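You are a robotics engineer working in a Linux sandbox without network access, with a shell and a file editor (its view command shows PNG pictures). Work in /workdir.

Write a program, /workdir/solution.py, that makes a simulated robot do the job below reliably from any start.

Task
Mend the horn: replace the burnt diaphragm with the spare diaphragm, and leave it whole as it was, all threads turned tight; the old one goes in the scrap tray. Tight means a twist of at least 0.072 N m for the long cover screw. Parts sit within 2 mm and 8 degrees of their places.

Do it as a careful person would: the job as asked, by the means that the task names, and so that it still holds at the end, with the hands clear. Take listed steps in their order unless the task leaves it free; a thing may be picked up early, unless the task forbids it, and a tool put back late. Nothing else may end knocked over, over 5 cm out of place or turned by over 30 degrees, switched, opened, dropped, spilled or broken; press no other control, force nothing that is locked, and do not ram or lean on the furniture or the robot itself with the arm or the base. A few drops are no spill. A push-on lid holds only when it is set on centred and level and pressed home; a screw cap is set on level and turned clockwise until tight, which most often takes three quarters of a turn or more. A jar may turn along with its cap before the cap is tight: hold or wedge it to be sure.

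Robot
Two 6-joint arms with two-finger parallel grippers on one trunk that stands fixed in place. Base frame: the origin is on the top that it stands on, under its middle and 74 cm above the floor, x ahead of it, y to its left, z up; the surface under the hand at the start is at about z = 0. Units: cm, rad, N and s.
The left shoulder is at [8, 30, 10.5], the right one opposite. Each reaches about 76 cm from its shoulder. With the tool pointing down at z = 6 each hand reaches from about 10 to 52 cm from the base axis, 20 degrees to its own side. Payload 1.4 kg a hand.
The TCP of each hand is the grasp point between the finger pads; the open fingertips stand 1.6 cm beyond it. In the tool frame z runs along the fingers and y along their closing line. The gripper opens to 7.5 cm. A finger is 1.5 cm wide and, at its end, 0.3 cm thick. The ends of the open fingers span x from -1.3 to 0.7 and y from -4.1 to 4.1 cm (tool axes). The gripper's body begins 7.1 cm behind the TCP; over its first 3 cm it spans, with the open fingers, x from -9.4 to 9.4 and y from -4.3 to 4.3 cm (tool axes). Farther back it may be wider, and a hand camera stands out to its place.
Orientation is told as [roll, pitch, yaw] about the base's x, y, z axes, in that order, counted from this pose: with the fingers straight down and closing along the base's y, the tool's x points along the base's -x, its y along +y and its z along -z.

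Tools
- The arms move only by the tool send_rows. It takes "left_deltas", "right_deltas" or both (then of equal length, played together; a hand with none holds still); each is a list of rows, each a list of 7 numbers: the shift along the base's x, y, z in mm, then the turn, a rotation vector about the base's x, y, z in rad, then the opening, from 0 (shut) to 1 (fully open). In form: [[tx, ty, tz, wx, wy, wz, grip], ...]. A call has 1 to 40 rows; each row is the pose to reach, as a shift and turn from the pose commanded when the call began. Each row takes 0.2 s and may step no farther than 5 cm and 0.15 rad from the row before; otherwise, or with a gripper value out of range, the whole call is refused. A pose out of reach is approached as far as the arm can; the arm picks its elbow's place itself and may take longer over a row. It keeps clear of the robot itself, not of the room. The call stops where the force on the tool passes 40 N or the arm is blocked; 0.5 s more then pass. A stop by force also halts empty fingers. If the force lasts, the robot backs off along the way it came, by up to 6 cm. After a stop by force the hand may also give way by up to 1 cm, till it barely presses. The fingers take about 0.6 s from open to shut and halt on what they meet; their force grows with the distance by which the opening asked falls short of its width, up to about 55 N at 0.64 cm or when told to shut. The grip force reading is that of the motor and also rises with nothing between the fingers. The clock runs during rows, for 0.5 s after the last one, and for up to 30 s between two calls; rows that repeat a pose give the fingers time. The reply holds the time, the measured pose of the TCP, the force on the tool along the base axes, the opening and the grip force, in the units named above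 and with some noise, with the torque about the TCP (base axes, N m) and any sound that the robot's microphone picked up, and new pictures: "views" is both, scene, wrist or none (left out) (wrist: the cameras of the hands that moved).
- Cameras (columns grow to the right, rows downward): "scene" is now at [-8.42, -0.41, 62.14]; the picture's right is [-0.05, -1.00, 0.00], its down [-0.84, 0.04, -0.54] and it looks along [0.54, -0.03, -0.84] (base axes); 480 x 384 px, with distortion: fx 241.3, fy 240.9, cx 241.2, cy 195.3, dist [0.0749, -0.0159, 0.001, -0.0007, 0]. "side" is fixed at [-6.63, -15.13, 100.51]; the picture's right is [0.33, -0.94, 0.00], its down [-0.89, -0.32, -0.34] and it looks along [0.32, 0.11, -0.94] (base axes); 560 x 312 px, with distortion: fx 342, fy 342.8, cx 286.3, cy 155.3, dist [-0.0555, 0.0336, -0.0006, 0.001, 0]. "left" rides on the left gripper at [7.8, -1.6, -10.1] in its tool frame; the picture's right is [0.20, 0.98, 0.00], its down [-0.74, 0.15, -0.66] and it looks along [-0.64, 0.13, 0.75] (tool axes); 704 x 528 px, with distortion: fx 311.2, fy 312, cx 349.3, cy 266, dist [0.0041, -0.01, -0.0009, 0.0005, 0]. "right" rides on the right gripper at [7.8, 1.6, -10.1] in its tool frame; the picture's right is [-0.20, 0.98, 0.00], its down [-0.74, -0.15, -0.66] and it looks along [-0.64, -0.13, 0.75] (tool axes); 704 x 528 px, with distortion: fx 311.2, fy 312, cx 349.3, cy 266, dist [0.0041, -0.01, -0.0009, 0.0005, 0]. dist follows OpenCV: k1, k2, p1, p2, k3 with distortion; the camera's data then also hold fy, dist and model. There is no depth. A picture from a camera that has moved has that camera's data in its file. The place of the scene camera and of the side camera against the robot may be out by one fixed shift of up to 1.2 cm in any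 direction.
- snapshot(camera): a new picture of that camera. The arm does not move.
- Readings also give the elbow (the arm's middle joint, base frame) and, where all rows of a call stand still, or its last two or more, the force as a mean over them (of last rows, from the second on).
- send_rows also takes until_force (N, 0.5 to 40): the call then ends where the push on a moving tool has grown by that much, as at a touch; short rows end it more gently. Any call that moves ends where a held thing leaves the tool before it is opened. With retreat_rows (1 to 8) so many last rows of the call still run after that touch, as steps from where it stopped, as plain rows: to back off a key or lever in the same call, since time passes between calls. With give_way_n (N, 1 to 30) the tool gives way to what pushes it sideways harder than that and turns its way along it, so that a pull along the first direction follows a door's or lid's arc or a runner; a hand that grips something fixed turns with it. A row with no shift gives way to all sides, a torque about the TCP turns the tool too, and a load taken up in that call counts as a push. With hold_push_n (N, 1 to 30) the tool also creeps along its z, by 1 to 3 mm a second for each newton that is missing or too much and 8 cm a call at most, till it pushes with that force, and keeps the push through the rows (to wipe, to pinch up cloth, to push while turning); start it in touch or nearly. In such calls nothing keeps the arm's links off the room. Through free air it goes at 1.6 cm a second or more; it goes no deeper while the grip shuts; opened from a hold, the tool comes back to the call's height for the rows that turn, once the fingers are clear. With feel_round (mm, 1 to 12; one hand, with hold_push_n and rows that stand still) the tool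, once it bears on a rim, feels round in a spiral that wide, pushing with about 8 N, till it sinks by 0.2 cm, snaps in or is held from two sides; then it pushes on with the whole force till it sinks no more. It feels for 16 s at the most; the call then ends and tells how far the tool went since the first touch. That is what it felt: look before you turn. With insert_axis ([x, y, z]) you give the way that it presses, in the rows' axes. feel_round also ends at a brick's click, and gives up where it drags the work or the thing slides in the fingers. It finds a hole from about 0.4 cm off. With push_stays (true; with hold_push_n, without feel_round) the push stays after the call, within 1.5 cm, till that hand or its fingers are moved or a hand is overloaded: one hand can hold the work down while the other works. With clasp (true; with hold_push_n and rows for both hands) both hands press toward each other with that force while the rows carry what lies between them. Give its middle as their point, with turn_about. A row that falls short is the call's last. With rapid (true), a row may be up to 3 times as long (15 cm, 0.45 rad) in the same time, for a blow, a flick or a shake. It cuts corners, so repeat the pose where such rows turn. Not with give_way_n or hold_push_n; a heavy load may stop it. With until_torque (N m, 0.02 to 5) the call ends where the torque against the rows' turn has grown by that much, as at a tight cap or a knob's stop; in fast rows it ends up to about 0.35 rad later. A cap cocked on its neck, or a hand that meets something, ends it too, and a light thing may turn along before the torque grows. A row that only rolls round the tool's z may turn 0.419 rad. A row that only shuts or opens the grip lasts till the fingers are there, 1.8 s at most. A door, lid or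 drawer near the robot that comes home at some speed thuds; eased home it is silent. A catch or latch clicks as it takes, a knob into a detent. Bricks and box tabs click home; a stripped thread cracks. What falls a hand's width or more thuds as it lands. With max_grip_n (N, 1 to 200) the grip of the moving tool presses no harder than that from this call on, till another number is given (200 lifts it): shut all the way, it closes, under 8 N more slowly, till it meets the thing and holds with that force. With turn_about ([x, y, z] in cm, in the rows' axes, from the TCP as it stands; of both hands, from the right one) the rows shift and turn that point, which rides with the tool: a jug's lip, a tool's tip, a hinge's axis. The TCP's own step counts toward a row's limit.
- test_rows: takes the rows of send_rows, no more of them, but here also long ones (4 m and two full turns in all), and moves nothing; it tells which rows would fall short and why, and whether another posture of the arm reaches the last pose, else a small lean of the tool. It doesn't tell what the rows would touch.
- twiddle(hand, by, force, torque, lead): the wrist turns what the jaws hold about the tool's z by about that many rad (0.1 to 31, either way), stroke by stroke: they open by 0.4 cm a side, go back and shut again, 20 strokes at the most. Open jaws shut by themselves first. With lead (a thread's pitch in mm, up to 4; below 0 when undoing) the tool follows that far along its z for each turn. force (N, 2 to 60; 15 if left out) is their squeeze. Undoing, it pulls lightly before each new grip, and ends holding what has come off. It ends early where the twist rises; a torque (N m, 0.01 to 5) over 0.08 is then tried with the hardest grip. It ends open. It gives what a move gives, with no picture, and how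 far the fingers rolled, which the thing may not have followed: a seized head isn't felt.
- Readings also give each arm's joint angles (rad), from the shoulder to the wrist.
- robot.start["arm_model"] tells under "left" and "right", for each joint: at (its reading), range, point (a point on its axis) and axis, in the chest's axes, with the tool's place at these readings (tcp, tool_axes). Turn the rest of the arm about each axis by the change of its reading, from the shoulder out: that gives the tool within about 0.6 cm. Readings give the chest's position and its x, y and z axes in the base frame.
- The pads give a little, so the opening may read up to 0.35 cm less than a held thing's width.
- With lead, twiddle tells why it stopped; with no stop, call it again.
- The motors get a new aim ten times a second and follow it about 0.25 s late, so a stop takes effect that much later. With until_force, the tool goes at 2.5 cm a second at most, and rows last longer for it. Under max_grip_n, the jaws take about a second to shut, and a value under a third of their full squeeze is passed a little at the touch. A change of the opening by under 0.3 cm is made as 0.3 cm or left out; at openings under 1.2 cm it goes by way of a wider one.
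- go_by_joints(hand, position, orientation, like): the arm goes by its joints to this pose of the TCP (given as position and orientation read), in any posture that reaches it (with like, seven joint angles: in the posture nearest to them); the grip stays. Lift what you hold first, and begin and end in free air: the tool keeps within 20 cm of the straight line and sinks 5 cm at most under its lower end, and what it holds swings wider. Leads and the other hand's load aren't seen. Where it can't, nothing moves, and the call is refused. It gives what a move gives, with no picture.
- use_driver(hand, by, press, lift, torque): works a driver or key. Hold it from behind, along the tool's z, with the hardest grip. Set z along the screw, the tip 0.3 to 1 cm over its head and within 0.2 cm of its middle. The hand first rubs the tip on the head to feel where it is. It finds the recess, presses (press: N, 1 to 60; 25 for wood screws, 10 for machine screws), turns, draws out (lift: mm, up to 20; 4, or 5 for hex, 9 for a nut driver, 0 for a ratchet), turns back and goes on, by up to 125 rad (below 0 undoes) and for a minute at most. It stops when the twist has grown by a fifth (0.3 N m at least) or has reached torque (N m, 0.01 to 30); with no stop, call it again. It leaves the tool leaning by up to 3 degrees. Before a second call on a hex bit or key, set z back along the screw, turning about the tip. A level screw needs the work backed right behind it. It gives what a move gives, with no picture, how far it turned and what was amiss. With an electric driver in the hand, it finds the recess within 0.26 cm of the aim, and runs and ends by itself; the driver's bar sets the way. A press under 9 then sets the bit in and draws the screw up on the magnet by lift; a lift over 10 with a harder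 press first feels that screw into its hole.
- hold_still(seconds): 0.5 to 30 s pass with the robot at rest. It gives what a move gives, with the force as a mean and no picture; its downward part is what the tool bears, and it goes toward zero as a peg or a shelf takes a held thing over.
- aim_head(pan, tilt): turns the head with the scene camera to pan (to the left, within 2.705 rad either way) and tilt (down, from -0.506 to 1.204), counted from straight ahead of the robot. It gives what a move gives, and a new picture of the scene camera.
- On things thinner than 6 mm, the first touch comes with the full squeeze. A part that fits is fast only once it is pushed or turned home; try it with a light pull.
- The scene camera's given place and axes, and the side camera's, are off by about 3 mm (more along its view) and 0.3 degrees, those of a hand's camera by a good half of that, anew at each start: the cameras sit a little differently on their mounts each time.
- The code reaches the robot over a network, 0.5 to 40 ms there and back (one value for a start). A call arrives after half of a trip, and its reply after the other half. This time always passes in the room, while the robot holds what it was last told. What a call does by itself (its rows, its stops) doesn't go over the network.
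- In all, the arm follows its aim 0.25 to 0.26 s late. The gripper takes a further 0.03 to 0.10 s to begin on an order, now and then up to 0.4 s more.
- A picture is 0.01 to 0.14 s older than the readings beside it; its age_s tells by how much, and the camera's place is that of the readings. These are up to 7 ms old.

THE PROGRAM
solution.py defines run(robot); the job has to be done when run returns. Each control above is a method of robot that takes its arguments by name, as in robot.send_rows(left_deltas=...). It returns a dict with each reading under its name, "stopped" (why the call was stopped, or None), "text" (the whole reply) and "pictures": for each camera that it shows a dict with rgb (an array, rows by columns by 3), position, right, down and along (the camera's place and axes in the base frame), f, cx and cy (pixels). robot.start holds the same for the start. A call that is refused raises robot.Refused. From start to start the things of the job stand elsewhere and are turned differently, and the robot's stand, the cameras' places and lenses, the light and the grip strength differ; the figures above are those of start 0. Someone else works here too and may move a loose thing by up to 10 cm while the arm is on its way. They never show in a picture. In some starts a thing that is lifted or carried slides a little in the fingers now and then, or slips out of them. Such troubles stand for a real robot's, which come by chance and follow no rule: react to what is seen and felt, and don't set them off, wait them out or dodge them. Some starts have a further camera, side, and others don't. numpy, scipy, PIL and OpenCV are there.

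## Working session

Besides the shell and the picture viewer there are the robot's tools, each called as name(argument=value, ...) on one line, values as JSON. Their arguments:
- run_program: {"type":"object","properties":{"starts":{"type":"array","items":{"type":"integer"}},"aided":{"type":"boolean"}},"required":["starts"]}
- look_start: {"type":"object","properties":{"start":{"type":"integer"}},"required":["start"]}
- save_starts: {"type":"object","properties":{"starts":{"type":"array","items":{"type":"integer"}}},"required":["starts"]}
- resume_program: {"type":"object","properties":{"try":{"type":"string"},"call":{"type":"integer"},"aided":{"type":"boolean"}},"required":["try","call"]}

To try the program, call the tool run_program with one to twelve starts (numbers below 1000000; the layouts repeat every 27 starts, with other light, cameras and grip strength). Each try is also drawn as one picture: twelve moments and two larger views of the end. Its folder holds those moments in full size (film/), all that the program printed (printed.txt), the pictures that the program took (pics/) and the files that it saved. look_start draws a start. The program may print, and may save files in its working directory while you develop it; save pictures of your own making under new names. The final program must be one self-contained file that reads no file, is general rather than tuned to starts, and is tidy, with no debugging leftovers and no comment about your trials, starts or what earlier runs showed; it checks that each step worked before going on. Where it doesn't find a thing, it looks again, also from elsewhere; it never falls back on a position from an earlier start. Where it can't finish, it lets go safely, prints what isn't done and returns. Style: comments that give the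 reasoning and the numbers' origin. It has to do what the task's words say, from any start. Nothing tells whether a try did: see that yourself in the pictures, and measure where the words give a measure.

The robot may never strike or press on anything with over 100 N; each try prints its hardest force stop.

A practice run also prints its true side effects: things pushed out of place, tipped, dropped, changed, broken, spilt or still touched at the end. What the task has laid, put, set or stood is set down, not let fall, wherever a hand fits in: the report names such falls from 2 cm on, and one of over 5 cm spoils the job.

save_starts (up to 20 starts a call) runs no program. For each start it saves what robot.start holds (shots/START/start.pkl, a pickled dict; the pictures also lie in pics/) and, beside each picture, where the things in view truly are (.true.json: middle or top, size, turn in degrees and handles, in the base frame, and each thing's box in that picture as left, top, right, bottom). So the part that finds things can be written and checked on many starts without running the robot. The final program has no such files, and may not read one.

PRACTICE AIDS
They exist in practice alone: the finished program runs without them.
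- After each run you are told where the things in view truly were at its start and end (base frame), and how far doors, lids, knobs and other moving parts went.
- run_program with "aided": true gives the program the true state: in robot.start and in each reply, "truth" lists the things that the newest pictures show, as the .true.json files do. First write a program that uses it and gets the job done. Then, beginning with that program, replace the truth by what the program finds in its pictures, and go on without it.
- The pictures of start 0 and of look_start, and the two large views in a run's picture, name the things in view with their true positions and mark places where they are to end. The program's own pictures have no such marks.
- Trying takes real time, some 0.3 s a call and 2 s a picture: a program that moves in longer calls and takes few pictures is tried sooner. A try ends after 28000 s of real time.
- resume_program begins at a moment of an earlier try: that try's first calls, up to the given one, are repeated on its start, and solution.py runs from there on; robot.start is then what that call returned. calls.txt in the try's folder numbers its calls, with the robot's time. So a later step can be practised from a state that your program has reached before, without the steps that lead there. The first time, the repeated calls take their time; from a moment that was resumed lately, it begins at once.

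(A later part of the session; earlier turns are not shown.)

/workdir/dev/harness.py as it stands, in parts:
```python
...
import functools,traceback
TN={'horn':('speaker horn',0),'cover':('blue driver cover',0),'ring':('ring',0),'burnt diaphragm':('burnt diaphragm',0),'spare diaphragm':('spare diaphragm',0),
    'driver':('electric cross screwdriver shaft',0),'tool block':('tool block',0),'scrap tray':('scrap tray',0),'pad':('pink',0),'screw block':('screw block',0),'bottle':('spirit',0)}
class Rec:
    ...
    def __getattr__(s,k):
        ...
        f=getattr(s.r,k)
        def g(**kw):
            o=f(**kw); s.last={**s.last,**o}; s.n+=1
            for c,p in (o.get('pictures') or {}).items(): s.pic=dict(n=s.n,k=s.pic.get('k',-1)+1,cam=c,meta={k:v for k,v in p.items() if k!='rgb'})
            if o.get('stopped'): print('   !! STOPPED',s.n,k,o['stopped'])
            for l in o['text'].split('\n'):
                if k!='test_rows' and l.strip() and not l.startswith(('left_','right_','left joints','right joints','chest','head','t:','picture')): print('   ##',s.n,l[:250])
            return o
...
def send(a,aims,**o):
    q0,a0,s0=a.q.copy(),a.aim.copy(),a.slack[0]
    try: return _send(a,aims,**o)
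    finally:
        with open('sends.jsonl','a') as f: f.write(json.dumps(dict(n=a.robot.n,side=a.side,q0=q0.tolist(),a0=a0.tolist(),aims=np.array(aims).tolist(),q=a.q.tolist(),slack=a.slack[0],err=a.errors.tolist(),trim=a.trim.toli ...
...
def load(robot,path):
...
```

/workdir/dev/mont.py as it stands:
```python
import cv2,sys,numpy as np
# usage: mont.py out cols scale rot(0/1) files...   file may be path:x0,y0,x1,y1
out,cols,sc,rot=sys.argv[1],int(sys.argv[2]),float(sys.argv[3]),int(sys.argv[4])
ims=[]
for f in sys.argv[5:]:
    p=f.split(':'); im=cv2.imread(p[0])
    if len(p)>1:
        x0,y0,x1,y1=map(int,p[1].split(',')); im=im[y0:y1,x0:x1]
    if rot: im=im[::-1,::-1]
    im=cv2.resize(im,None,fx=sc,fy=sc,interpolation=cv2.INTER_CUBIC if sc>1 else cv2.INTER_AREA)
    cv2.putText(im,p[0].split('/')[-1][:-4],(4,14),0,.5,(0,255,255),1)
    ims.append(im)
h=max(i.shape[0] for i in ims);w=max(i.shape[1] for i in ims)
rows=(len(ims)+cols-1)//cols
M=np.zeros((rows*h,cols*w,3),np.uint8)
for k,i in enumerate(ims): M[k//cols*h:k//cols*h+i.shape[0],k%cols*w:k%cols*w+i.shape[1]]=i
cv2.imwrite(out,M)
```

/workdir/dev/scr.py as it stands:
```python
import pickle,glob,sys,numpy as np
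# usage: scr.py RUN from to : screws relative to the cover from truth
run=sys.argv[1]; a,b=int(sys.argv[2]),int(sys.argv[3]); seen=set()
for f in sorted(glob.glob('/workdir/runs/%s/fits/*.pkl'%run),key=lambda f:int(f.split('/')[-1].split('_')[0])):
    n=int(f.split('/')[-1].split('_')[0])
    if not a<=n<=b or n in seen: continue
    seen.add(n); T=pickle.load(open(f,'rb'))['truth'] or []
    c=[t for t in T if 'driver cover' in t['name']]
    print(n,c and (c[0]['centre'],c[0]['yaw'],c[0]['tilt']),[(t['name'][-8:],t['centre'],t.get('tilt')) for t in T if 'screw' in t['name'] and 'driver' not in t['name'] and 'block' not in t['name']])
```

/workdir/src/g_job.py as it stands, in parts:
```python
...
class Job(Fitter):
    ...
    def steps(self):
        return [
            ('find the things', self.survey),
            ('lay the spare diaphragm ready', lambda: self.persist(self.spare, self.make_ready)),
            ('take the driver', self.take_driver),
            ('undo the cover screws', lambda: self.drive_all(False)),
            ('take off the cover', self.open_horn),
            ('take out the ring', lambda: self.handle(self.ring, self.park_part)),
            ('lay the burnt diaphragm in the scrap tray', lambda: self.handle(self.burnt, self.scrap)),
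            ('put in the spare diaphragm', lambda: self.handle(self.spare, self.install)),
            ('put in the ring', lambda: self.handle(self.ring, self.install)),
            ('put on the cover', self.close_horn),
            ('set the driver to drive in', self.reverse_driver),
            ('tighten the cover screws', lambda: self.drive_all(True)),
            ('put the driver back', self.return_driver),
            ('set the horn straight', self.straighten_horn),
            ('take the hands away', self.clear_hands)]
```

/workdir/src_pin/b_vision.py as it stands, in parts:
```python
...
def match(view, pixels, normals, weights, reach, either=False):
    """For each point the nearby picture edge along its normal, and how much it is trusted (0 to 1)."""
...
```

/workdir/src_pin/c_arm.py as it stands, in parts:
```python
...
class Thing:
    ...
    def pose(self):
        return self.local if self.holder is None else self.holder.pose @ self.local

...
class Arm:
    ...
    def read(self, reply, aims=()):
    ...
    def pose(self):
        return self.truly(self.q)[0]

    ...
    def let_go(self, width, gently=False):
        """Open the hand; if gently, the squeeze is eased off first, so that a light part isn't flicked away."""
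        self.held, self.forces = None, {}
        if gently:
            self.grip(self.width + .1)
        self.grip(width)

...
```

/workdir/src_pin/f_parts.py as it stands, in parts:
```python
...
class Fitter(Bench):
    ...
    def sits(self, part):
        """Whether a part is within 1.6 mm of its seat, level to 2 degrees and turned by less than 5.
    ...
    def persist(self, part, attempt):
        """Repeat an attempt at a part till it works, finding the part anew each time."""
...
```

```bash
cd /workdir; ls runs/072_start201/pics | grep left.png | tr '\n' ' ' | cut -c 900-1700; ls runs/072_start201/film
```

```text
5_left.png 368_left.png 373_left.png 375_left.png 377_left.png 384_left.png 386_left.png 388_left.png 391_left.png 397_left.png 401_left.png 410_left.png 415_left.png 429_left.png 434_left.png 437_left.png 443_left.png 448_left.png 454_left.png 457_left.png 460_left.png 468_left.png 473_left.png 478_left.png 481_left.png 485_left.png 490_left.png 495_left.png 500_left.png 503_left.png 506_left.png 509_left.png 515_left.png 532_left.png 537_left.png 540_left.png 543_left.png 551_left.png 556_left.png 561_left.png 564_left.png 567_left.png 569_left.png 574_left.png 579_left.png 585_left.png 588_left.png 591_left.png 593_left.png 598_left.png 600_left.png 602_left.png 
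00_0s.png
01_38s.png
02_75s.png
03_109s.png
04_164s.png
05_230s.png
06_292s.png
07_403s.png
08_565s.png
09_695s.png
10_814s.png
11_905s.png
```

```bash
cd /workdir; python dev/mont.py v/a.png 2 1 1 runs/072_start201/pics/397_left.png runs/072_start201/pics/401_left.png runs/075_start201/pics/410_left.png runs/075_start201/pics/415_left.png
```

```text
(no output)
```

View /workdir/v/a.png

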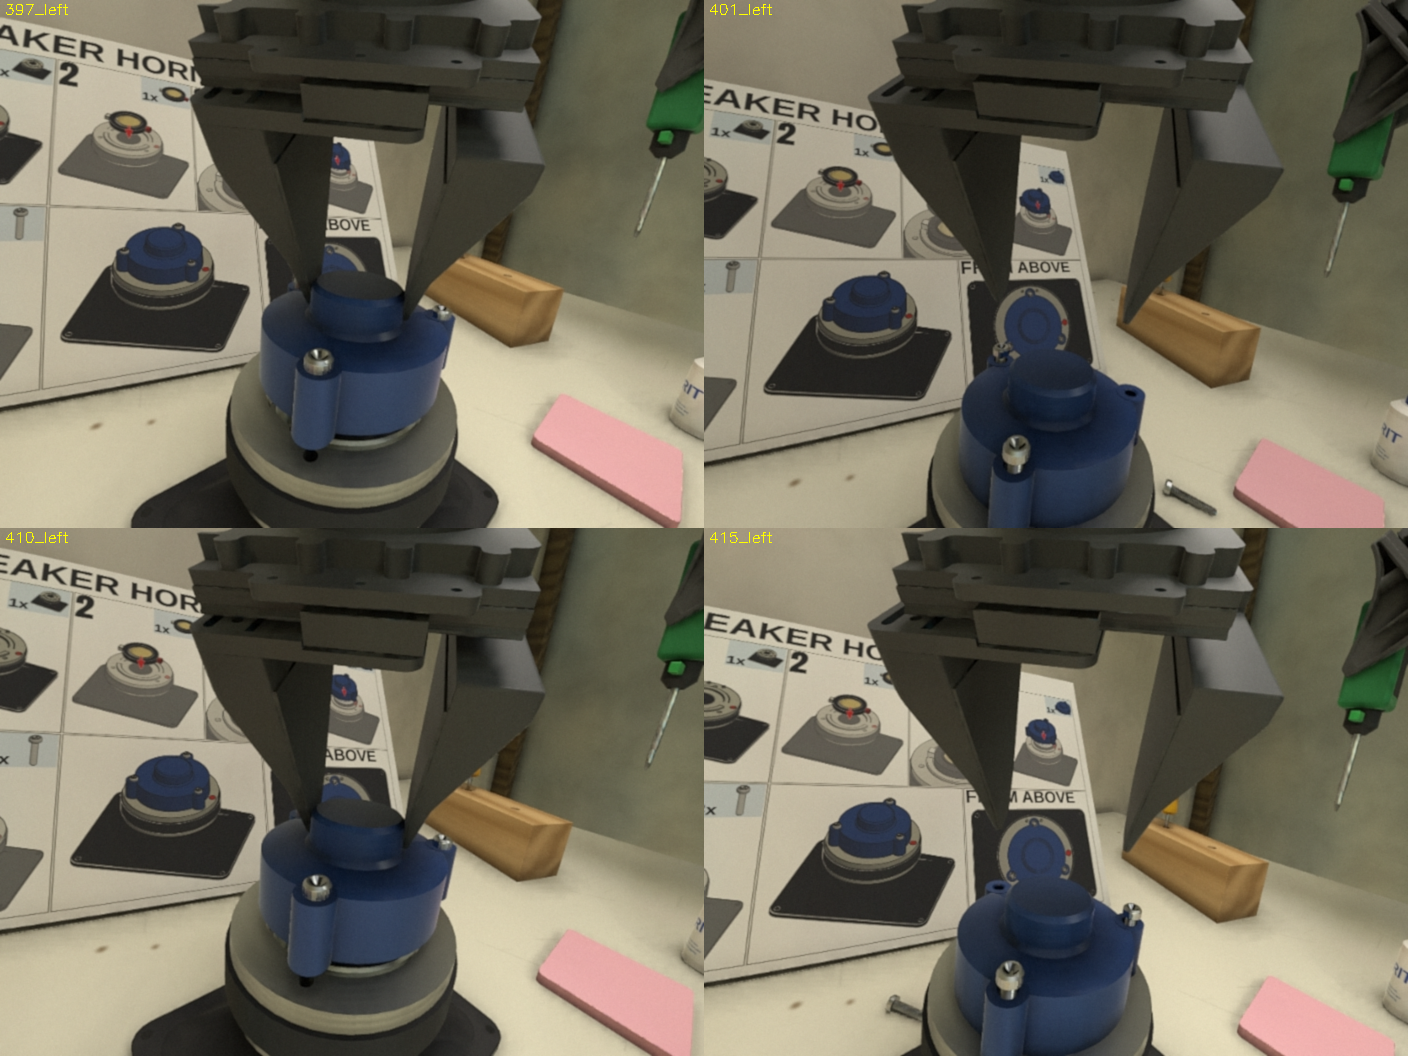

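```bash
cd /workdir; cat > dev/exp_rel.py <<'E'
import harness
from harness import *
def screws(job,tag,cam='left'):
    T=job.robot.snapshot(camera=cam)['truth']
    c=[t for t in T if 'driver cover' in t['name']]
    S=[(t['centre'],t.get('tilt')) for t in T if t['name'].endswith('cover screw')]
    print('['+tag+']',job.robot.n,c and (c[0]['centre'],c[0]['yaw'],c[0]['tilt']),S,'w',job.left.width)
    return S
def run(robot,state,n=4,patch=None):
    with open('log.txt','w',buffering=1) as f, contextlib.redirect_stdout(f):
        job=load(robot,state)
        lg=Arm.let_go
        def lg2(a,w,gently=False):
            screws(job,'hover')
            (patch or lg)(a,w,gently)
            screws(job,'let go')
        Arm.let_go=lg2
        try:
            for k in range(n):
                job.persist(job.cover,job.install)
                S=screws(job,'END')
                if any(s[0][2]<5 for s in S): break
        except Exception as e: print('FAILED',repr(e),traceback.format_exc())
    for l in open('log.txt'):
        if l.startswith(('FAILED','[')) or 'STOPPED' in l or '##' in l: print(l.rstrip()[:200])
E
cat > solution.py <<'E'
import sys; sys.path.insert(0,'/workdir/dev')
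import exp_rel
def run(robot):
    exp_rel.run(robot,'/workdir/runs/075_start201/s9.pkl',n=4)
E
```

```text
(no output)
```

resume_program(try="075_start201", call=335, aided=true)

```text
start 201: the program ran to its end; ended at 645 s after 56 calls; force stops 0; side effects: hn drivers power is still touched; picture: runs/076_start201/film.png
truly, at the start (base frame, cm): spare diaphragm middle [15.5, 0.4, 0.8], turned 167.0 degrees; blue driver cover middle [33.2, 5.0, 9.8], turned -90.0 degrees; scrap top [33.8, 33.0, 0.4], turned -90.0 degrees; way bar (green end pushed in: it drives in; red: o middle [37.8, -27.3, 10.8], slid to -0.5 (shut -0.5, open 0.5); scrap tray middle [33.8, 33.0, 1.5], turned -90.0 degrees; electric cross screwdriver middle [37.8, -27.7, 15.9], turned -16.0 degrees; tool block middle [41.6, -29.2, 3.5], turned -19.0 degrees; cross screwdriver middle [45.7, -30.6, 10.1], turned -19.0 degrees; spirit bottle middle [18.3, -23.0, 4.1], turned -91.0 degrees; screw block middle [21.8, 21.0, 1.3], turned -90.0 degrees; speaker horn middle [32.8, 5.0, 4.2], turned -90.0 degrees; pink packing pad middle [23.3, -13.0, 0.4], turned -90.0 degrees; leaflet middle [56.9, 3.8, 13.3], turned -105.0 degrees
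truly, at the end (base frame, cm): spare diaphragm middle [32.7, 5.2, 8.6], turned -89.0 degrees; blue driver cover middle [33.1, 5.2, 9.8], turned -90.0 degrees; long cover screw middle [36.7, 5.2, 9.4], turned 59.0 degrees; long cover screw middle [30.6, 8.7, 9.4], turned 133.0 degrees; long cover screw middle [30.6, 1.6, 9.4], turned 10.0 degrees; burnt diaphragm middle [33.6, 33.0, 1.2], turned -32.0 degrees; scrap top [33.8, 33.0, 0.4], turned -90.0 degrees; electric cross screwdriver middle [26.7, -32.5, 29.5], turned -7.0 degrees; way bar (green end pushed in: it drives in; red: o middle [26.9, -32.0, 24.4], slid to -0.5 (shut -0.5, open 0.5); electric cross screwdriver shaft middle [26.9, -32.5, 19.1], turned to 14915.0 degrees (shut 0.0, open 360.0); speaker horn middle [32.6, 5.2, 4.2], turned -90.0 degrees; screw block middle [21.8, 21.0, 1.3], turned -90.0 degrees; leaflet middle [56.9, 3.8, 13.3], turned -105.0 degrees; cross screwdriver middle [45.7, -30.6, 10.1], turned -19.0 degrees; pink packing pad middle [23.3, -13.0, 0.4], turned -90.0 degrees; spirit bottle middle [18.3, -23.0, 4.1], turned -91.0 degrees
truly, parts that move: way bar (green end pushed in: it drives in; red: o slides from -5 (shut) to 5 (open) mm: -5 at the start, -5 to -5 on the way, -5 at the end; electric cross screwdriver shaft turns from 0 (shut) to 360 (open) degrees: 14915 at the start, 14915 to 14915 on the way, 14915 at the end
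   ## 362 taken
[hover] 362 ([33.2, 5.0, 10.9], -90.0, 0) [([30.8, 8.5, 10.1], 0), ([30.8, 1.5, 10.1], 0)] w 3.91
   ## 364 taken
[let go] 364 ([33.2, 5.0, 9.8], -90.0, 0) [([36.9, 5.0, 9.4], 0), ([30.8, 8.5, 9.4], 0), ([30.8, 1.4, 9.4], 0)] w 5.42
   ## 369 taken
[END] 369 ([33.2, 5.0, 9.8], -90.0, 0) [([36.9, 5.0, 9.4], 0), ([30.8, 8.5, 9.4], 0), ([30.8, 1.4, 9.4], 0)] w 7.49
   ## 386 taken
[hover] 386 ([33.1, 5.2, 9.9], -90.0, 0) [([30.6, 8.7, 9.4], 0), ([30.6, 1.6, 9.4], 0)] w 3.91
   ## 388 taken
[let go] 388 ([33.1, 5.2, 9.8], -90.0, 0) [([36.7, 5.2, 9.4], 0), ([30.6, 8.7, 9.4], 0), ([30.6, 1.6, 9.4], 0)] w 5.42
FAILED HeldDown('a screw holds the cover down') Traceback (most recent call last):
```

```bash
cd /workdir; cat > dev/exp_rel2.py <<'E'
import harness
from harness import *
from exp_rel import screws
def prep(robot,run,state,n):
    job=load(robot,'/workdir/runs/%s/%s'%(run,state)); S={d['n']:d for d in map(json.loads,open('/workdir/runs/%s/sends.jsonl'%run))}
    a=job.left; d=S[n]; a.q=np.array(d['q']); a.aim=np.array(d['aims'][-1]); a.slack[0]=d['slack']; a.errors[:]=d['err']; a.trim[:]=d['trim']; a.width=d['w']; a.opening=0; job.robot.n=n
    return job,S
def run(robot,mode):
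    job,S=prep(robot,'075_start201','s9.pkl',363); a=job.left
    if mode=='same':
        a.opening=5.4/7.5; a.send(list(map(np.array,S[364]['aims']))); print(a.reply['text'][-300:]); screws(job,'let go')
        for n in (365,366,367): a.send(list(map(np.array,S[n]['aims']))); screws(job,'up')
E
cat > solution.py <<'E'
import sys; sys.path.insert(0,'/workdir/dev')
import exp_rel2
def run(robot):
    exp_rel2.run(robot,'same')
E
```

```text
(no output)
```

resume_program(try="075_start201", call=363, aided=true)

```text
start 201: the program ran to its end; ended at 618 s after 8 calls; force stops 0; side effects: hn drivers power is still touched; picture: runs/077_start201/film.png
truly, at the start (base frame, cm): spare diaphragm middle [15.5, 0.4, 0.8], turned 167.0 degrees; blue driver cover middle [33.2, 5.0, 9.8], turned -90.0 degrees; scrap top [33.8, 33.0, 0.4], turned -90.0 degrees; way bar (green end pushed in: it drives in; red: o middle [37.8, -27.3, 10.8], slid to -0.5 (shut -0.5, open 0.5); scrap tray middle [33.8, 33.0, 1.5], turned -90.0 degrees; electric cross screwdriver middle [37.8, -27.7, 15.9], turned -16.0 degrees; tool block middle [41.6, -29.2, 3.5], turned -19.0 degrees; cross screwdriver middle [45.7, -30.6, 10.1], turned -19.0 degrees; spirit bottle middle [18.3, -23.0, 4.1], turned -91.0 degrees; screw block middle [21.8, 21.0, 1.3], turned -90.0 degrees; speaker horn middle [32.8, 5.0, 4.2], turned -90.0 degrees; pink packing pad middle [23.3, -13.0, 0.4], turned -90.0 degrees; leaflet middle [56.9, 3.8, 13.3], turned -105.0 degrees
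truly, at the end (base frame, cm): spare diaphragm middle [32.8, 5.0, 8.6], turned -89.0 degrees; clamping ring middle [32.9, 4.9, 9.5], turned -93.0 degrees; blue driver cover middle [33.3, 5.0, 9.8], turned -90.0 degrees; long cover screw middle [36.9, 5.0, 9.4], turned 53.0 degrees; long cover screw middle [30.7, 8.5, 9.4], turned 120.0 degrees; long cover screw middle [30.8, 1.4, 9.4], turned 11.0 degrees; burnt diaphragm middle [33.6, 33.0, 1.2], turned -32.0 degrees; scrap top [33.8, 33.0, 0.4], turned -90.0 degrees; electric cross screwdriver middle [26.7, -32.4, 29.5], turned -8.0 degrees; way bar (green end pushed in: it drives in; red: o middle [26.9, -32.0, 24.4], slid to -0.5 (shut -0.5, open 0.5); electric cross screwdriver shaft middle [26.9, -32.5, 19.1], turned to 14915.0 degrees (shut 0.0, open 360.0); speaker horn middle [32.8, 5.0, 4.2], turned -90.0 degrees; screw block middle [21.8, 21.0, 1.3], turned -90.0 degrees; leaflet middle [56.9, 3.8, 13.3], turned -105.0 degrees; cross screwdriver middle [45.7, -30.6, 10.1], turned -19.0 degrees; pink packing pad middle [23.3, -13.0, 0.4], turned -90.0 degrees
truly, parts that move: way bar (green end pushed in: it drives in; red: o slides from -5 (shut) to 5 (open) mm: -5 at the start, -5 to -5 on the way, -5 at the end; electric cross screwdriver shaft turns from 0 (shut) to 360 (open) degrees: 14915 at the start, 14915 to 14915 on the way, 14915 at the end
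4.1
right_joint angles: [-0.115, -0.74, 0.0, 1.785, 1.033, 1.607, 0.042]
right_elbow: [-9.71, -28.2, 30.01]
left joints allow a turn about the tool's z of: [1.92, -2.269]
chest position: [0.0, -0.0, 10.48]
chest axes: [[1.0, 0.0, 0.0], [0.0, 1.0, 0.0], [0.0, 0.0, 1.0]]
head pan, tilt: [-0.15, 0.948]
   ## 365 taken
[let go] 365 ([33.3, 5.0, 9.8], -90.0, 0) [([36.9, 5.0, 9.4], 0), ([30.7, 8.5, 9.4], 0), ([30.8, 1.4, 9.4], 0)] w 5.4
   ## 367 taken
[up] 367 ([33.3, 5.0, 9.8], -90.0, 0) [([36.9, 5.0, 9.4], 0), ([30.7, 8.5, 9.4], 0), ([30.8, 1.4, 9.4], 0)] w 5.4
   ## 369 taken
[up] 369 ([33.3, 5.0, 9.8], -90.0, 0) [([36.9, 5.0, 9.4], 0), ([30.7, 8.5, 9.4], 0), ([30.8, 1.4, 9.4], 0)] w 5.4
   ## 371 taken
[up] 371 ([33.3, 5.0, 9.8], -90.0, 0) [([36.9, 5.0, 9.4], 0), ([30.7, 8.5, 9.4], 0), ([30.8, 1.4, 9.4], 0)] w 5.4
```

```bash
cd /workdir; cat > solution.py <<'E'
def run(robot):
    for k in range(3):
        o=robot.snapshot(camera='left'); T=o['truth']
        print(o.get('t'),[(t['name'][-6:],t['centre'],t.get('tilt')) for t in T if 'cover' in t['name']])
        robot.hold_still(seconds=.5)
E
```

```text
(no output)
```

resume_program(try="075_start201", call=364, aided=true)

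```text
start 201: the program ran to its end; ended at 617 s after 6 calls; force stops 0; side effects: hn drivers power is still touched; picture: runs/078_start201/film.png
truly, at the start (base frame, cm): spare diaphragm middle [15.5, 0.4, 0.8], turned 167.0 degrees; blue driver cover middle [33.2, 5.0, 9.8], turned -90.0 degrees; scrap top [33.8, 33.0, 0.4], turned -90.0 degrees; way bar (green end pushed in: it drives in; red: o middle [37.8, -27.3, 10.8], slid to -0.5 (shut -0.5, open 0.5); scrap tray middle [33.8, 33.0, 1.5], turned -90.0 degrees; electric cross screwdriver middle [37.8, -27.7, 15.9], turned -16.0 degrees; tool block middle [41.6, -29.2, 3.5], turned -19.0 degrees; cross screwdriver middle [45.7, -30.6, 10.1], turned -19.0 degrees; spirit bottle middle [18.3, -23.0, 4.1], turned -91.0 degrees; screw block middle [21.8, 21.0, 1.3], turned -90.0 degrees; speaker horn middle [32.8, 5.0, 4.2], turned -90.0 degrees; pink packing pad middle [23.3, -13.0, 0.4], turned -90.0 degrees; leaflet middle [56.9, 3.8, 13.3], turned -105.0 degrees
truly, at the end (base frame, cm): blue driver cover middle [33.3, 5.0, 9.8], turned -89.0 degrees; long cover screw middle [41.4, 7.9, 0.3], turned 119.0 degrees; long cover screw middle [30.7, 8.5, 9.4], turned 124.0 degrees; long cover screw middle [30.8, 1.4, 9.4], turned 18.0 degrees; burnt diaphragm middle [33.6, 33.0, 1.2], turned -32.0 degrees; scrap top [33.8, 33.0, 0.4], turned -90.0 degrees; electric cross screwdriver middle [26.7, -32.4, 29.5], turned -8.0 degrees; way bar (green end pushed in: it drives in; red: o middle [26.9, -32.0, 24.4], slid to -0.5 (shut -0.5, open 0.5); speaker horn middle [32.8, 5.0, 4.2], turned -90.0 degrees; electric cross screwdriver shaft middle [26.9, -32.5, 19.1], turned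 to 14915.0 degrees (shut 0.0, open 360.0); screw block middle [21.8, 21.0, 1.3], turned -90.0 degrees; leaflet middle [56.9, 3.8, 13.3], turned -105.0 degrees; pink packing pad middle [23.3, -13.0, 0.4], turned -90.0 degrees; cross screwdriver middle [45.7, -30.6, 10.1], turned -19.0 degrees; spirit bottle middle [18.3, -23.0, 4.1], turned -91.0 degrees; tool block middle [41.6, -29.2, 3.5], turned -19.0 degrees
truly, parts that move: way bar (green end pushed in: it drives in; red: o slides from -5 (shut) to 5 (open) mm: -5 at the start, -5 to -5 on the way, -5 at the end; electric cross screwdriver shaft turns from 0 (shut) to 360 (open) degrees: 14915 at the start, 14915 to 14915 on the way, 14915 at the end
None [(' cover', [33.3, 5.0, 9.8], 0), (' screw', [41.7, 7.4, 0.3], 85), (' screw', [30.7, 8.5, 9.4], 0), (' screw', [30.8, 1.4, 9.4], 0)]
None [(' cover', [33.3, 5.0, 9.8], 0), (' screw', [41.4, 7.9, 0.3], 85), (' screw', [30.7, 8.5, 9.4], 0), (' screw', [30.8, 1.4, 9.4], 0)]
None [(' cover', [33.3, 5.0, 9.8], 0), (' screw', [41.4, 7.9, 0.3], 85), (' screw', [30.7, 8.5, 9.4], 0), (' screw', [30.8, 1.4, 9.4], 0)]
```

```bash
cd /workdir; grep -n "STEP\|slipped\|STOPPED" runs/075_start206/log.txt | cut -c1-150; python dev/scr.py 075_start206 150 470 | sed "s/'er screw', //g" | awk '{k=$0; sub(/^[0-9]+ /,"",k); if(k!=p)print; p=k}' | grep -v '\[\]$' | cut -c1-170
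```

```text
1:=== STEP 0 find the things call 0 t 0.0 real 0
18:=== STEP 1 lay the spare diaphragm ready call 16 t 49.9 real 28
64:=== STEP 2 take the driver call 62 t 127.9 real 86
80:=== STEP 3 undo the cover screws call 82 t 162.9 real 114
185:=== STEP 4 take off the cover call 180 t 291.8 real 316
207:   !! STOPPED 198 send_rows stopped in row 4 (left hand): the held thing left the tool; the commanded pose is now the measured one
209:the cover slipped out of the left hand; looking for it
268:=== STEP 5 take out the ring call 255 t 425.6 real 493
295:=== STEP 6 lay the burnt diaphragm in the scrap tray call 283 t 469.0 real 543
325:=== STEP 7 put in the spare diaphragm call 315 t 521.5 real 604
363:=== STEP 8 put in the ring call 352 t 579.5 real 668
408:=== STEP 9 put on the cover call 392 t 645.3 real 737
424:   !! STOPPED 411 send_rows stopped in row 4 (left hand): the held thing left the tool; the commanded pose is now the measured one
426:the cover slipped out of the left hand; looking for it
475:=== STEP 10 set the driver to drive in call 451 t 739.4 real 867
487:=== STEP 11 tighten the cover screws call 476 t 789.3 real 911
150 ([33.2, -15.0, 9.8], -90.0, 0) [([36.9, -15.0, 9.4], 0), ([30.8, -11.4, 9.0], 0), ([30.8, -18.5, 9.4], 0)]
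153 ([33.2, -15.0, 9.8], -90.0, 0) [([36.9, -15.0, 9.4], 0), ([30.8, -11.4, 9.0], 0)]
175 ([33.2, -15.0, 9.8], -90.0, 0) [([36.9, -15.0, 9.4], 0), ([30.8, -11.4, 9.4], 0)]
183 ([33.2, -15.0, 9.8], -90.0, 0) [([36.9, -15.0, 9.4], 0), ([30.8, -11.4, 9.4], 0), ([30.8, -18.5, 9.4], 0)]
187 ([33.2, -15.0, 9.8], -90.0, 0) [([30.8, -11.4, 9.4], 0), ([30.8, -18.5, 9.4], 0)]
193 ([33.2, -14.9, 11.4], -90.0, 2) [([36.9, -15.0, 10.7], 2), ([30.8, -11.4, 10.5], 2), ([30.8, -18.5, 10.7], 2)]
197 ([33.1, -14.8, 14.3], -90.0, 5) [([36.9, -14.9, 13.7], 5), ([30.7, -11.3, 13.1], 5), ([30.7, -18.4, 13.7], 5)]
208 ([33.5, -14.6, 10.2], -92.0, 7) [([37.2, -14.8, 9.4], 9), ([31.1, -11.0, 9.5], 10), ([31.0, -18.2, 9.9], 7)]
220 ([33.5, -14.6, 10.2], -92.0, 7) [([37.2, -14.8, 9.4], 9), ([31.1, -11.0, 9.5], 10), ([31.0, -18.2, 9.9], 7)]
230 ([33.5, -14.6, 10.2], -92.0, 7) [([31.1, -11.0, 9.5], 10), ([31.0, -18.2, 9.9], 7)]
237 ([33.5, -14.6, 11.7], -92.0, 8) [([37.3, -14.8, 10.9], 8), ([31.2, -11.0, 10.4], 8), ([31.0, -18.1, 11.4], 8)]
241 ([33.5, -14.4, 14.9], -92.0, 11) [([37.3, -14.6, 14.3], 11), ([31.2, -10.9, 13.4], 11), ([30.9, -17.9, 14.7], 11)]
243 ([35.3, -0.9, 6.3], -78.0, 7) [([39.1, -0.2, 5.8], 7), ([32.3, 2.0, 5.0], 7), ([33.8, -4.9, 5.7], 7)]
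254 ([34.8, -0.5, 2.0], -77.0, 0) [([38.4, 0.3, 1.7], 5), ([31.7, 2.5, 1.7], 0), ([33.3, -4.5, 1.7], 0)]
285 ([34.8, -0.5, 2.0], -77.0, 0) [([38.4, 0.3, 1.7], 5), ([31.7, 2.5, 1.7], 0), ([33.3, -4.5, 1.7], 0)]
302 ([34.8, -0.5, 2.0], -77.0, 0) [([38.4, 0.3, 1.7], 5), ([31.7, 2.5, 1.7], 0), ([33.3, -4.5, 1.7], 0)]
317 ([34.8, -0.5, 2.0], -77.0, 0) [([33.3, -4.5, 1.7], 0)]
356 ([34.8, -0.5, 2.0], -77.0, 0) [([38.4, 0.3, 1.7], 5), ([33.3, -4.5, 1.7], 0)]
394 ([34.8, -0.5, 2.0], -77.0, 0) [([38.4, 0.3, 1.7], 5), ([31.7, 2.5, 1.7], 0), ([33.3, -4.5, 1.7], 0)]
402 ([34.8, -0.5, 2.0], -77.0, 0) [([31.7, 2.5, 1.7], 0), ([33.3, -4.5, 1.7], 0)]
410 ([35.1, -0.8, 5.0], -78.0, 4) [([38.8, 0.0, 4.3], 4), ([32.0, 2.1, 3.9], 4), ([33.5, -4.8, 4.3], 4)]
417 ([35.5, -2.0, 2.0], -88.0, 0) [([39.2, -1.9, 1.7], 0), ([32.8, 1.5, 1.7], 5), ([33.1, -5.6, 1.7], 5)]
420 ([35.5, -2.0, 2.0], -88.0, 0) [([39.2, -1.9, 1.7], 0), ([33.1, -5.6, 1.7], 5)]
423 ([35.5, -2.0, 2.0], -88.0, 0) [([39.2, -1.9, 1.7], 0), ([32.8, 1.5, 1.7], 5), ([33.1, -5.6, 1.7], 5)]
436 ([35.7, -2.2, 5.0], -88.0, 4) [([39.5, -2.2, 4.4], 4), ([33.3, 1.2, 3.9], 4), ([33.3, -6.0, 4.3], 4)]
438 ([33.0, -15.2, 15.4], -90.0, 1) [([36.7, -15.3, 14.6], 1), ([30.6, -11.7, 14.6], 1), ([30.4, -18.8, 14.6], 1)]
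440 ([33.2, -14.9, 12.0], -90.0, 1) [([36.9, -15.0, 11.2], 1), ([30.8, -11.3, 11.2], 1), ([30.6, -18.5, 11.2], 1)]
442 ([33.2, -14.9, 11.3], -90.0, 0) [([36.9, -15.0, 10.5], 0), ([30.8, -11.3, 10.6], 0), ([30.6, -18.5, 10.5], 0)]
445 ([33.2, -15.0, 10.8], -90.0, 0) [([36.9, -15.1, 9.9], 0), ([30.8, -11.4, 10.0], 0), ([30.6, -18.6, 10.0], 0)]
450 ([33.2, -15.0, 9.8], -91.0, 0) [([36.9, -15.0, 9.4], 0), ([30.6, -11.8, 9.5], 4), ([30.8, -18.6, 9.4], 0)]
463 ([33.2, -15.0, 9.8], -91.0, 0) [([36.9, -15.0, 9.4], 0)]
```

```bash
cd /workdir; cat > dev/relstat.py <<'E'
import pickle,glob,sys,re,numpy as np
def T(run,n):
    f=glob.glob('%s/fits/%03d_*.pkl'%(run,n))
    return (pickle.load(open(f[0],'rb'))['truth'] or []) if f else []
for lg in sorted(glob.glob('/workdir/runs/%s*/log.txt'%(sys.argv[1] if len(sys.argv)>1 else ''))):
    run=lg[:-8]; L=open(lg).read().split('\n')
    for i,l in enumerate(L):
        if '= sits(cover)' in l:
            ns=[]
            for m in L[i::-1]:
                x=re.match(r'\s*[.X][ wM] (\d+) l',m)
                if x and int(x[1]) not in ns: ns.append(int(x[1]))
                if len(ns)==2: break
            A,B=T(run,ns[1]),T(run,ns[0])
            c=[t for t in A if 'driver cover' in t['name']]; h=[t for t in B if t['name']=='speaker horn']
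            if not c or not h: continue
            hc=np.array(h[0]['centre'][:2]); y=np.radians(h[0]['yaw']+90)
            holes=[hc+4.1*np.array([np.cos(a+y),np.sin(a+y)]) for a in np.radians([0,120,-120])]
            S=[t for t in B if t['name'].endswith('cover screw')]
            bad=[(round(min(np.linalg.norm(s['centre'][:2]-q) for q in holes),2),s['centre'][2],s['tilt']) for s in S if s['centre'][2]!=9.4 or s['tilt']]
            print(run[-13:].lstrip('s/'),c[0]['centre'][2],[t['centre'][2] for t in A if t['name'].endswith('cover screw')],len(S),bad or '',end=' | ')
E
python dev/relstat.py | sed 's/_start/_/g; s/ns\///g' | fold -w 4000 | cut -c1-4000
```

```text
056_8 10.5 [9.7, 9.7] 3 [(np.float64(1.53), 9.5, 10), (np.float64(1.18), 9.6, 4), (np.float64(1.32), 9.5, 9)] | 056_8 10.6 [9.8, 9.8] 3 [(np.float64(1.65), 9.5, 3), (np.float64(1.47), 9.6, 4), (np.float64(1.6), 9.5, 6)] | 056_8 10.6 [9.8, 9.8] 3 [(np.float64(1.92), 9.5, 9), (np.float64(1.67), 9.6, 5), (np.float64(1.43), 9.5, 10)] | 056_8 10.5 [9.7, 9.7] 3 [(np.float64(1.73), 9.5, 1), (np.float64(1.69), 9.6, 5), (np.float64(1.56), 9.5, 1)] | 057_17 10.6 [9.8, 9.8, 9.8] 3  | 057_19 10.5 [9.7, 9.7] 3  | 057_20 10.6 [9.8, 9.8, 9.8] 3  | 057_21 10.7 [9.9, 9.9] 2  | 057_22 10.5 [9.7, 9.7] 3  | 057_24 10.4 [9.8, 9.4, 9.7] 3  | 057_26 10.5 [9.7, 9.7] 3  | 058_21 10.8 [10.0, 10.0, 10.0] 3  | 062_24 11.0 [10.2, 10.2, 10.2] 3  | 062_25 10.8 [10.0, 10.0] 3 [(np.float64(0.21), 9.6, 4)] | 062_40 11.0 [10.2, 10.2] 3  | 062_41 10.9 [10.1, 10.1] 3  | 062_42 10.8 [10.0, 10.0] 3  | 062_43 10.7 [9.9, 9.9] 3  | 062_7 10.9 [10.1, 10.1] 3  | 062_8 10.8 [10.0, 10.0, 10.0] 3  | 064_48 10.8 [10.0, 10.0] 3  | 064_57 10.7 [9.9, 9.9, 9.9] 3  | 064_59 10.9 [10.0, 10.0] 3  | 064_60 10.8 [10.0, 10.0] 3  | 064_63 10.9 [10.1, 10.1, 10.2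] 3  | 064_65 10.8 [10.0, 10.0] 3 [(np.float64(0.51), 9.5, 8), (np.float64(0.76), 9.5, 0), (np.float64(0.29), 9.4, 3)] | 064_65 10.9 [10.1, 10.1] 3  | 064_72 10.9 [10.1, 10.1] 3  | 064_77 10.8 [10.0, 10.0] 3  | 071_100 10.8 [10.0, 10.0] 3  | 071_101 10.9 [10.1, 10.1, 10.1] 3 [(np.float64(0.47), 9.5, 2)] | 071_102 10.8 [10.0, 10.0] 3  | 071_103 10.8 [10.0, 10.0] 3  | 071_104 10.9 [10.1, 10.1] 3 [(np.float64(0.07), 9.4, 1), (np.float64(0.16), 9.5, 5)] | 071_112 10.8 [10.0, 10.0, 10.0] 3  | 071_55 10.8 [10.0, 10.1] 3  | 071_58 10.6 [9.8, 9.9, 9.8] 3  | 071_63 10.8 [10.0, 10.0, 10.0] 3  | 071_64 10.8 [10.0, 10.0, 10.0] 3  | 071_82 10.8 [10.0, 10.0] 3  | 071_85 10.7 [9.8, 9.9, 9.9] 3  | 075_101 10.8 [10.0, 10.0, 10.0] 3  | 075_113 10.8 [10.0, 10.0] 3  | 075_114 10.7 [10.0, 10.0] 3  | 075_115 11.0 [10.2, 10.2] 3  | 075_201 10.8 [10.0, 10.0] 3 [(np.float64(5.35), 0.3, 85)] | 075_206 10.8 [9.9, 10.0, 10.0] 3 [(np.float64(0.38), 9.5, 4)] | 075_58 10.8 [10.0, 10.0, 10.0] 3  | 075_85 10.9 [10.1, 10.1, 10.1] 3  | 076_201 10.9 [10.1, 10.1] 3  | 
```

```bash
cd /workdir; cat >> dev/exp_rel2.py <<'E'
    if mode=='slow':
        for k in range(14):
            a.dip(-.08); S=screws(job,'down %.2f F %s'%(a.pose[2,3],a.reply['left_ft_force']))
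        a.let_go(5.4,True); screws(job,'let go')
E
sed -i "s/def g(\*\*kw):/def g(**kw):/; s/if k!='test_rows' and l.strip()/if k not in('test_rows','snapshot') and l.strip()/" dev/harness.py
cat > solution.py <<'E'
import sys; sys.path.insert(0,'/workdir/dev')
import exp_rel2
def run(robot):
    exp_rel2.run(robot,'slow')
E
```

```text
(no output)
```

resume_program(try="075_start201", call=363, aided=true)

```text
start 201: the program ran to its end; ended at 645 s after 49 calls; force stops 0; side effects: hn drivers power is still touched; picture: runs/079_start201/film.png
truly, at the start (base frame, cm): spare diaphragm middle [15.5, 0.4, 0.8], turned 167.0 degrees; blue driver cover middle [33.2, 5.0, 9.8], turned -90.0 degrees; scrap top [33.8, 33.0, 0.4], turned -90.0 degrees; way bar (green end pushed in: it drives in; red: o middle [37.8, -27.3, 10.8], slid to -0.5 (shut -0.5, open 0.5); scrap tray middle [33.8, 33.0, 1.5], turned -90.0 degrees; electric cross screwdriver middle [37.8, -27.7, 15.9], turned -16.0 degrees; tool block middle [41.6, -29.2, 3.5], turned -19.0 degrees; cross screwdriver middle [45.7, -30.6, 10.1], turned -19.0 degrees; spirit bottle middle [18.3, -23.0, 4.1], turned -91.0 degrees; screw block middle [21.8, 21.0, 1.3], turned -90.0 degrees; speaker horn middle [32.8, 5.0, 4.2], turned -90.0 degrees; pink packing pad middle [23.3, -13.0, 0.4], turned -90.0 degrees; leaflet middle [56.9, 3.8, 13.3], turned -105.0 degrees
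truly, at the end (base frame, cm): blue driver cover middle [33.3, 5.0, 9.8], turned -90.0 degrees; long cover screw middle [36.9, 5.0, 9.4], turned 57.0 degrees; long cover screw middle [30.7, 8.6, 9.4], turned 123.0 degrees; long cover screw middle [30.7, 1.5, 9.4], turned 10.0 degrees; burnt diaphragm middle [33.6, 33.0, 1.2], turned -32.0 degrees; scrap top [33.8, 33.0, 0.4], turned -90.0 degrees; electric cross screwdriver middle [26.7, -32.5, 29.5], turned -7.0 degrees; way bar (green end pushed in: it drives in; red: o middle [26.9, -32.0, 24.4], slid to -0.5 (shut -0.5, open 0.5); speaker horn middle [32.8, 5.0, 4.2], turned -90.0 degrees; electric cross screwdriver shaft middle [26.9, -32.5, 19.1], turned to 14915.0 degrees (shut 0.0, open 360.0); screw block middle [21.8, 21.0, 1.3], turned -90.0 degrees; pink packing pad middle [23.3, -13.0, 0.4], turned -90.0 degrees; leaflet middle [56.9, 3.8, 13.3], turned -105.0 degrees; cross screwdriver middle [45.7, -30.6, 10.1], turned -19.0 degrees; spirit bottle middle [18.3, -23.0, 4.1], turned -91.0 degrees; tool block middle [41.6, -29.2, 3.5], turned -19.0 degrees
truly, parts that move: way bar (green end pushed in: it drives in; red: o slides from -5 (shut) to 5 (open) mm: -5 at the start, -5 to -5 on the way, -5 at the end; electric cross screwdriver shaft turns from 0 (shut) to 360 (open) degrees: 14915 at the start, 14915 to 14915 on the way, 14915 at the end
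, 9.4], 0)] w 3.89
= left.dip(-0.08) -0.16 at [31.85  4.58 12.5 ] w 3.89 F [-2.8, 1.6, -2.6] calls 1
[down 12.50 F [-2.8, 1.6, -2.6]] 371 ([33.1, 5.1, 9.9], -90.0, 0) [([30.7, 8.6, 9.4], 0), ([30.7, 1.5, 9.4], 0)] w 3.89
= left.dip(-0.08) -0.06 at [31.87  4.57 12.35] w 3.89 F [-0.8, -0.6, 0.7] calls 1
[down 12.35 F [-0.8, -0.6, 0.7]] 373 ([33.1, 5.1, 9.8], -90.0, 0) [([30.7, 8.6, 9.4], 0), ([30.7, 1.5, 9.4], 0)] w 3.89
= left.dip(-0.08) 0.05 at [31.91  4.54 12.33] w 3.89 F [-2.3, 2.1, 0.7] calls 3
[down 12.33 F [-2.3, 2.1, 0.7]] 377 ([33.2, 5.0, 9.8], -90.0, 0) [([30.7, 8.6, 9.4], 0), ([30.7, 1.5, 9.4], 0)] w 3.89
= left.dip(-0.08) 0.08 at [31.91  4.54 12.34] w 3.89 F [-2.1, 0.6, 0.9] calls 3
[down 12.34 F [-2.1, 0.6, 0.9]] 381 ([33.2, 5.0, 9.8], -90.0, 0) [([30.7, 8.6, 9.4], 0), ([30.7, 1.5, 9.4], 0)] w 3.89
= left.dip(-0.08) 0.07 at [31.92  4.53 12.35] w 3.89 F [-2.0, -0.1, 0.4] calls 3
[down 12.35 F [-2.0, -0.1, 0.4]] 385 ([33.2, 5.0, 9.8], -90.0, 0) [([30.7, 8.6, 9.4], 0), ([30.7, 1.5, 9.4], 0)] w 3.89
= left.dip(-0.08) 0.04 at [31.95  4.52 12.35] w 3.89 F [-1.2, 0.8, 0.6] calls 3
[down 12.35 F [-1.2, 0.8, 0.6]] 389 ([33.2, 5.0, 9.8], -90.0, 0) [([30.7, 8.6, 9.4], 0), ([30.7, 1.5, 9.4], 0)] w 3.89
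= left.dip(-0.08) 0.02 at [31.99  4.49 12.34] w 3.89 F [-1.2, -0.2, -0.2] calls 3
[down 12.34 F [-1.2, -0.2, -0.2]] 393 ([33.2, 5.0, 9.8], -90.0, 0) [([30.7, 8.6, 9.4], 0), ([30.7, 1.5, 9.4], 0)] w 3.89
= left.dip(-0.08) 0.06 at [32.01  4.49 12.33] w 3.89 F [-1.1, 1.1, 0.2] calls 3
[down 12.33 F [-1.1, 1.1, 0.2]] 397 ([33.3, 5.0, 9.8], -90.0, 0) [([30.7, 8.6, 9.4], 0), ([30.7, 1.5, 9.4], 0)] w 3.89
= left.dip(-0.08) 0.06 at [32.02  4.49 12.34] w 3.89 F [-1.8, 1.3, 1.0] calls 3
[down 12.34 F [-1.8, 1.3, 1.0]] 401 ([33.3, 5.0, 9.8], -90.0, 0) [([30.7, 8.6, 9.4], 0), ([30.7, 1.5, 9.4], 0)] w 3.89
= left.dip(-0.08) 0.07 at [32.02  4.49 12.33] w 3.89 F [-3.2, 2.1, 0.7] calls 3
[down 12.33 F [-3.2, 2.1, 0.7]] 405 ([33.3, 5.0, 9.8], -90.0, 0) [([30.7, 8.6, 9.4], 0), ([30.7, 1.5, 9.4], 0)] w 3.89
= left.dip(-0.08) 0.09 at [32.01  4.49 12.33] w 3.89 F [-2.5, 1.7, 0.3] calls 3
[down 12.33 F [-2.5, 1.7, 0.3]] 409 ([33.3, 5.0, 9.8], -90.0, 0) [([30.7, 8.6, 9.4], 0), ([30.7, 1.5, 9.4], 0)] w 3.89
= left.grip(3.99) None at [32.02  4.48 12.37] w 3.89 F [0.7, -0.4, -0.8] calls 1
= left.grip(5.40) None at [32.01  4.47 12.39] w 5.40 F [-0.1, -0.8, 0.5] calls 1
[let go] 412 ([33.3, 5.0, 9.8], -90.0, 0) [([36.9, 5.0, 9.4], 0), ([30.7, 8.6, 9.4], 0), ([30.7, 1.5, 9.4], 0)] w 5.4
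```

```bash
cd /workdir; head -8 runs/079_start201/printed.txt | cut -c1-170; cat dev/exp_cov.py | head -50; cat dev/seatstat.py | head -30
```

```text
= left.dip(-0.08) 0.02 at [31.83  4.54 13.23] w 3.89 F [-0.2, 0.2, -0.4] calls 1
[down 13.23 F [-0.2, 0.2, -0.4]] 365 ([33.1, 5.0, 10.7], -90.0, 0) [([30.6, 8.5, 9.9], 0), ([30.6, 1.5, 9.9], 0)] w 3.89
= left.dip(-0.08) -0.07 at [31.78  4.6  12.92] w 3.89 F [0.5, 0.6, -0.2] calls 1
[down 12.92 F [0.5, 0.6, -0.2]] 367 ([33.1, 5.1, 10.4], -90.0, 0) [([30.6, 8.6, 9.6], 0), ([30.5, 1.6, 9.6], 0)] w 3.89
= left.dip(-0.08) -0.05 at [31.82  4.57 12.74] w 3.89 F [0.6, 0.0, -0.2] calls 1
[down 12.74 F [0.6, 0.0, -0.2]] 369 ([33.1, 5.1, 10.2], -90.0, 0) [([30.7, 8.6, 9.4], 0), ([30.7, 1.5, 9.4], 0)] w 3.89
= left.dip(-0.08) -0.16 at [31.85  4.58 12.5 ] w 3.89 F [-2.8, 1.6, -2.6] calls 1
[down 12.50 F [-2.8, 1.6, -2.6]] 371 ([33.1, 5.1, 9.9], -90.0, 0) [([30.7, 8.6, 9.4], 0), ([30.7, 1.5, 9.4], 0)] w 3.89
from harness import *
def tr(L):
    T=L.get('truth') or []; C=[t for t in T if 'blue' in t['name']]; S=[t for t in T if t['name']=='long cover screw']
    return ('cover %s t%s y%.0f | '%(C[0]['centre'],C[0].get('tilt'),C[0]['yaw']) if C else '')+' '.join('%s t%s y%.0f'%(t['centre'],t.get('tilt'),t['yaw']) for t in S)
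def setup(robot,run,state,n):
    job=load(robot,f'/workdir/runs/{run}/{state}'); D={d['n']:d for d in map(json.loads,open(f'/workdir/runs/{run}/sends.jsonl'))}; d=D[n]
    a=job.left; a.q=np.array(d['q']); a.aim=np.array(d['aims'][-1]); a.trim=np.array(d['trim']); a.slack[0]=d['slack']; a.opening=0; job.robot.n=n; a.errors=np.array(d['err'])
    a.forces['weight']=(np.array([2.01,.06,4.]),.9*UP)
    return job,a,D
P=np.array([2.01,.06,4.])
def look(job,tag): job.left.send([job.left.aim],views='wrist'); print(tag,apply(job.left.pose,P),tr(job.robot.last))
def quiet(f,*a,**k):
    with contextlib.redirect_stdout(None): return f(*a,**k)
def plunge(a,d,rows=1):
    aim=a.rest()+SHOULDER*(np.sign(d)*a.PLAY[1]+d/abs(a.lever(a.q,P)))
    a.send(list(np.linspace(a.aim,aim,rows+1)[1:])+[aim])
def run(robot):
    job,a,D=setup(robot,'038_start5','s9.pkl',380)
    T0=shift(0,.12,.1)@a.pose
    for off in ((.2,0),(-.2,0),(0,.2),(0,-.2),(.3,0),(0,.3)):
        quiet(a.settle,shift(*off)@T0,(.05,.05,.15),.012,P,5); look(job,off)
        plunge(a,1.2); look(job,'   down')
        plunge(a,-1.8); look(job,'   up')
import sys,re,glob
for d in sys.argv[1:]:
    L=open(d+'/log.txt').read().split('\n'); s=''
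    for i,l in enumerate(L):
        if '< line_up' in l and 'dip' in L[i+1]:
            st=[x for x in L[:i] if 'settle' in x][-1]; n=0
            for x in L[i-1::-1]:
                if '> line_up' in x: break
                n+='settle' in x
            g=lambda x:[float(v) for v in re.search(r' at \[([^]]*)\]',x).group(1).split()]
            dd=[round((b-a)*10,1) for a,b in zip(g(st),g(L[i+1]))]
            s+='\n  n%d dip%s'%(n,dd)
        m=re.search(r'sits\((\w+).*()\) (\w)\w+ \[(.*)\]',l)
        if m: v=m.group(4).split(); s+=' %s%s%s(%s)'%(m.group(1)[0],'!' if m.group(2)=='16' else '',m.group(3),','.join(v[:3]))
    print(d[5:],s)
```

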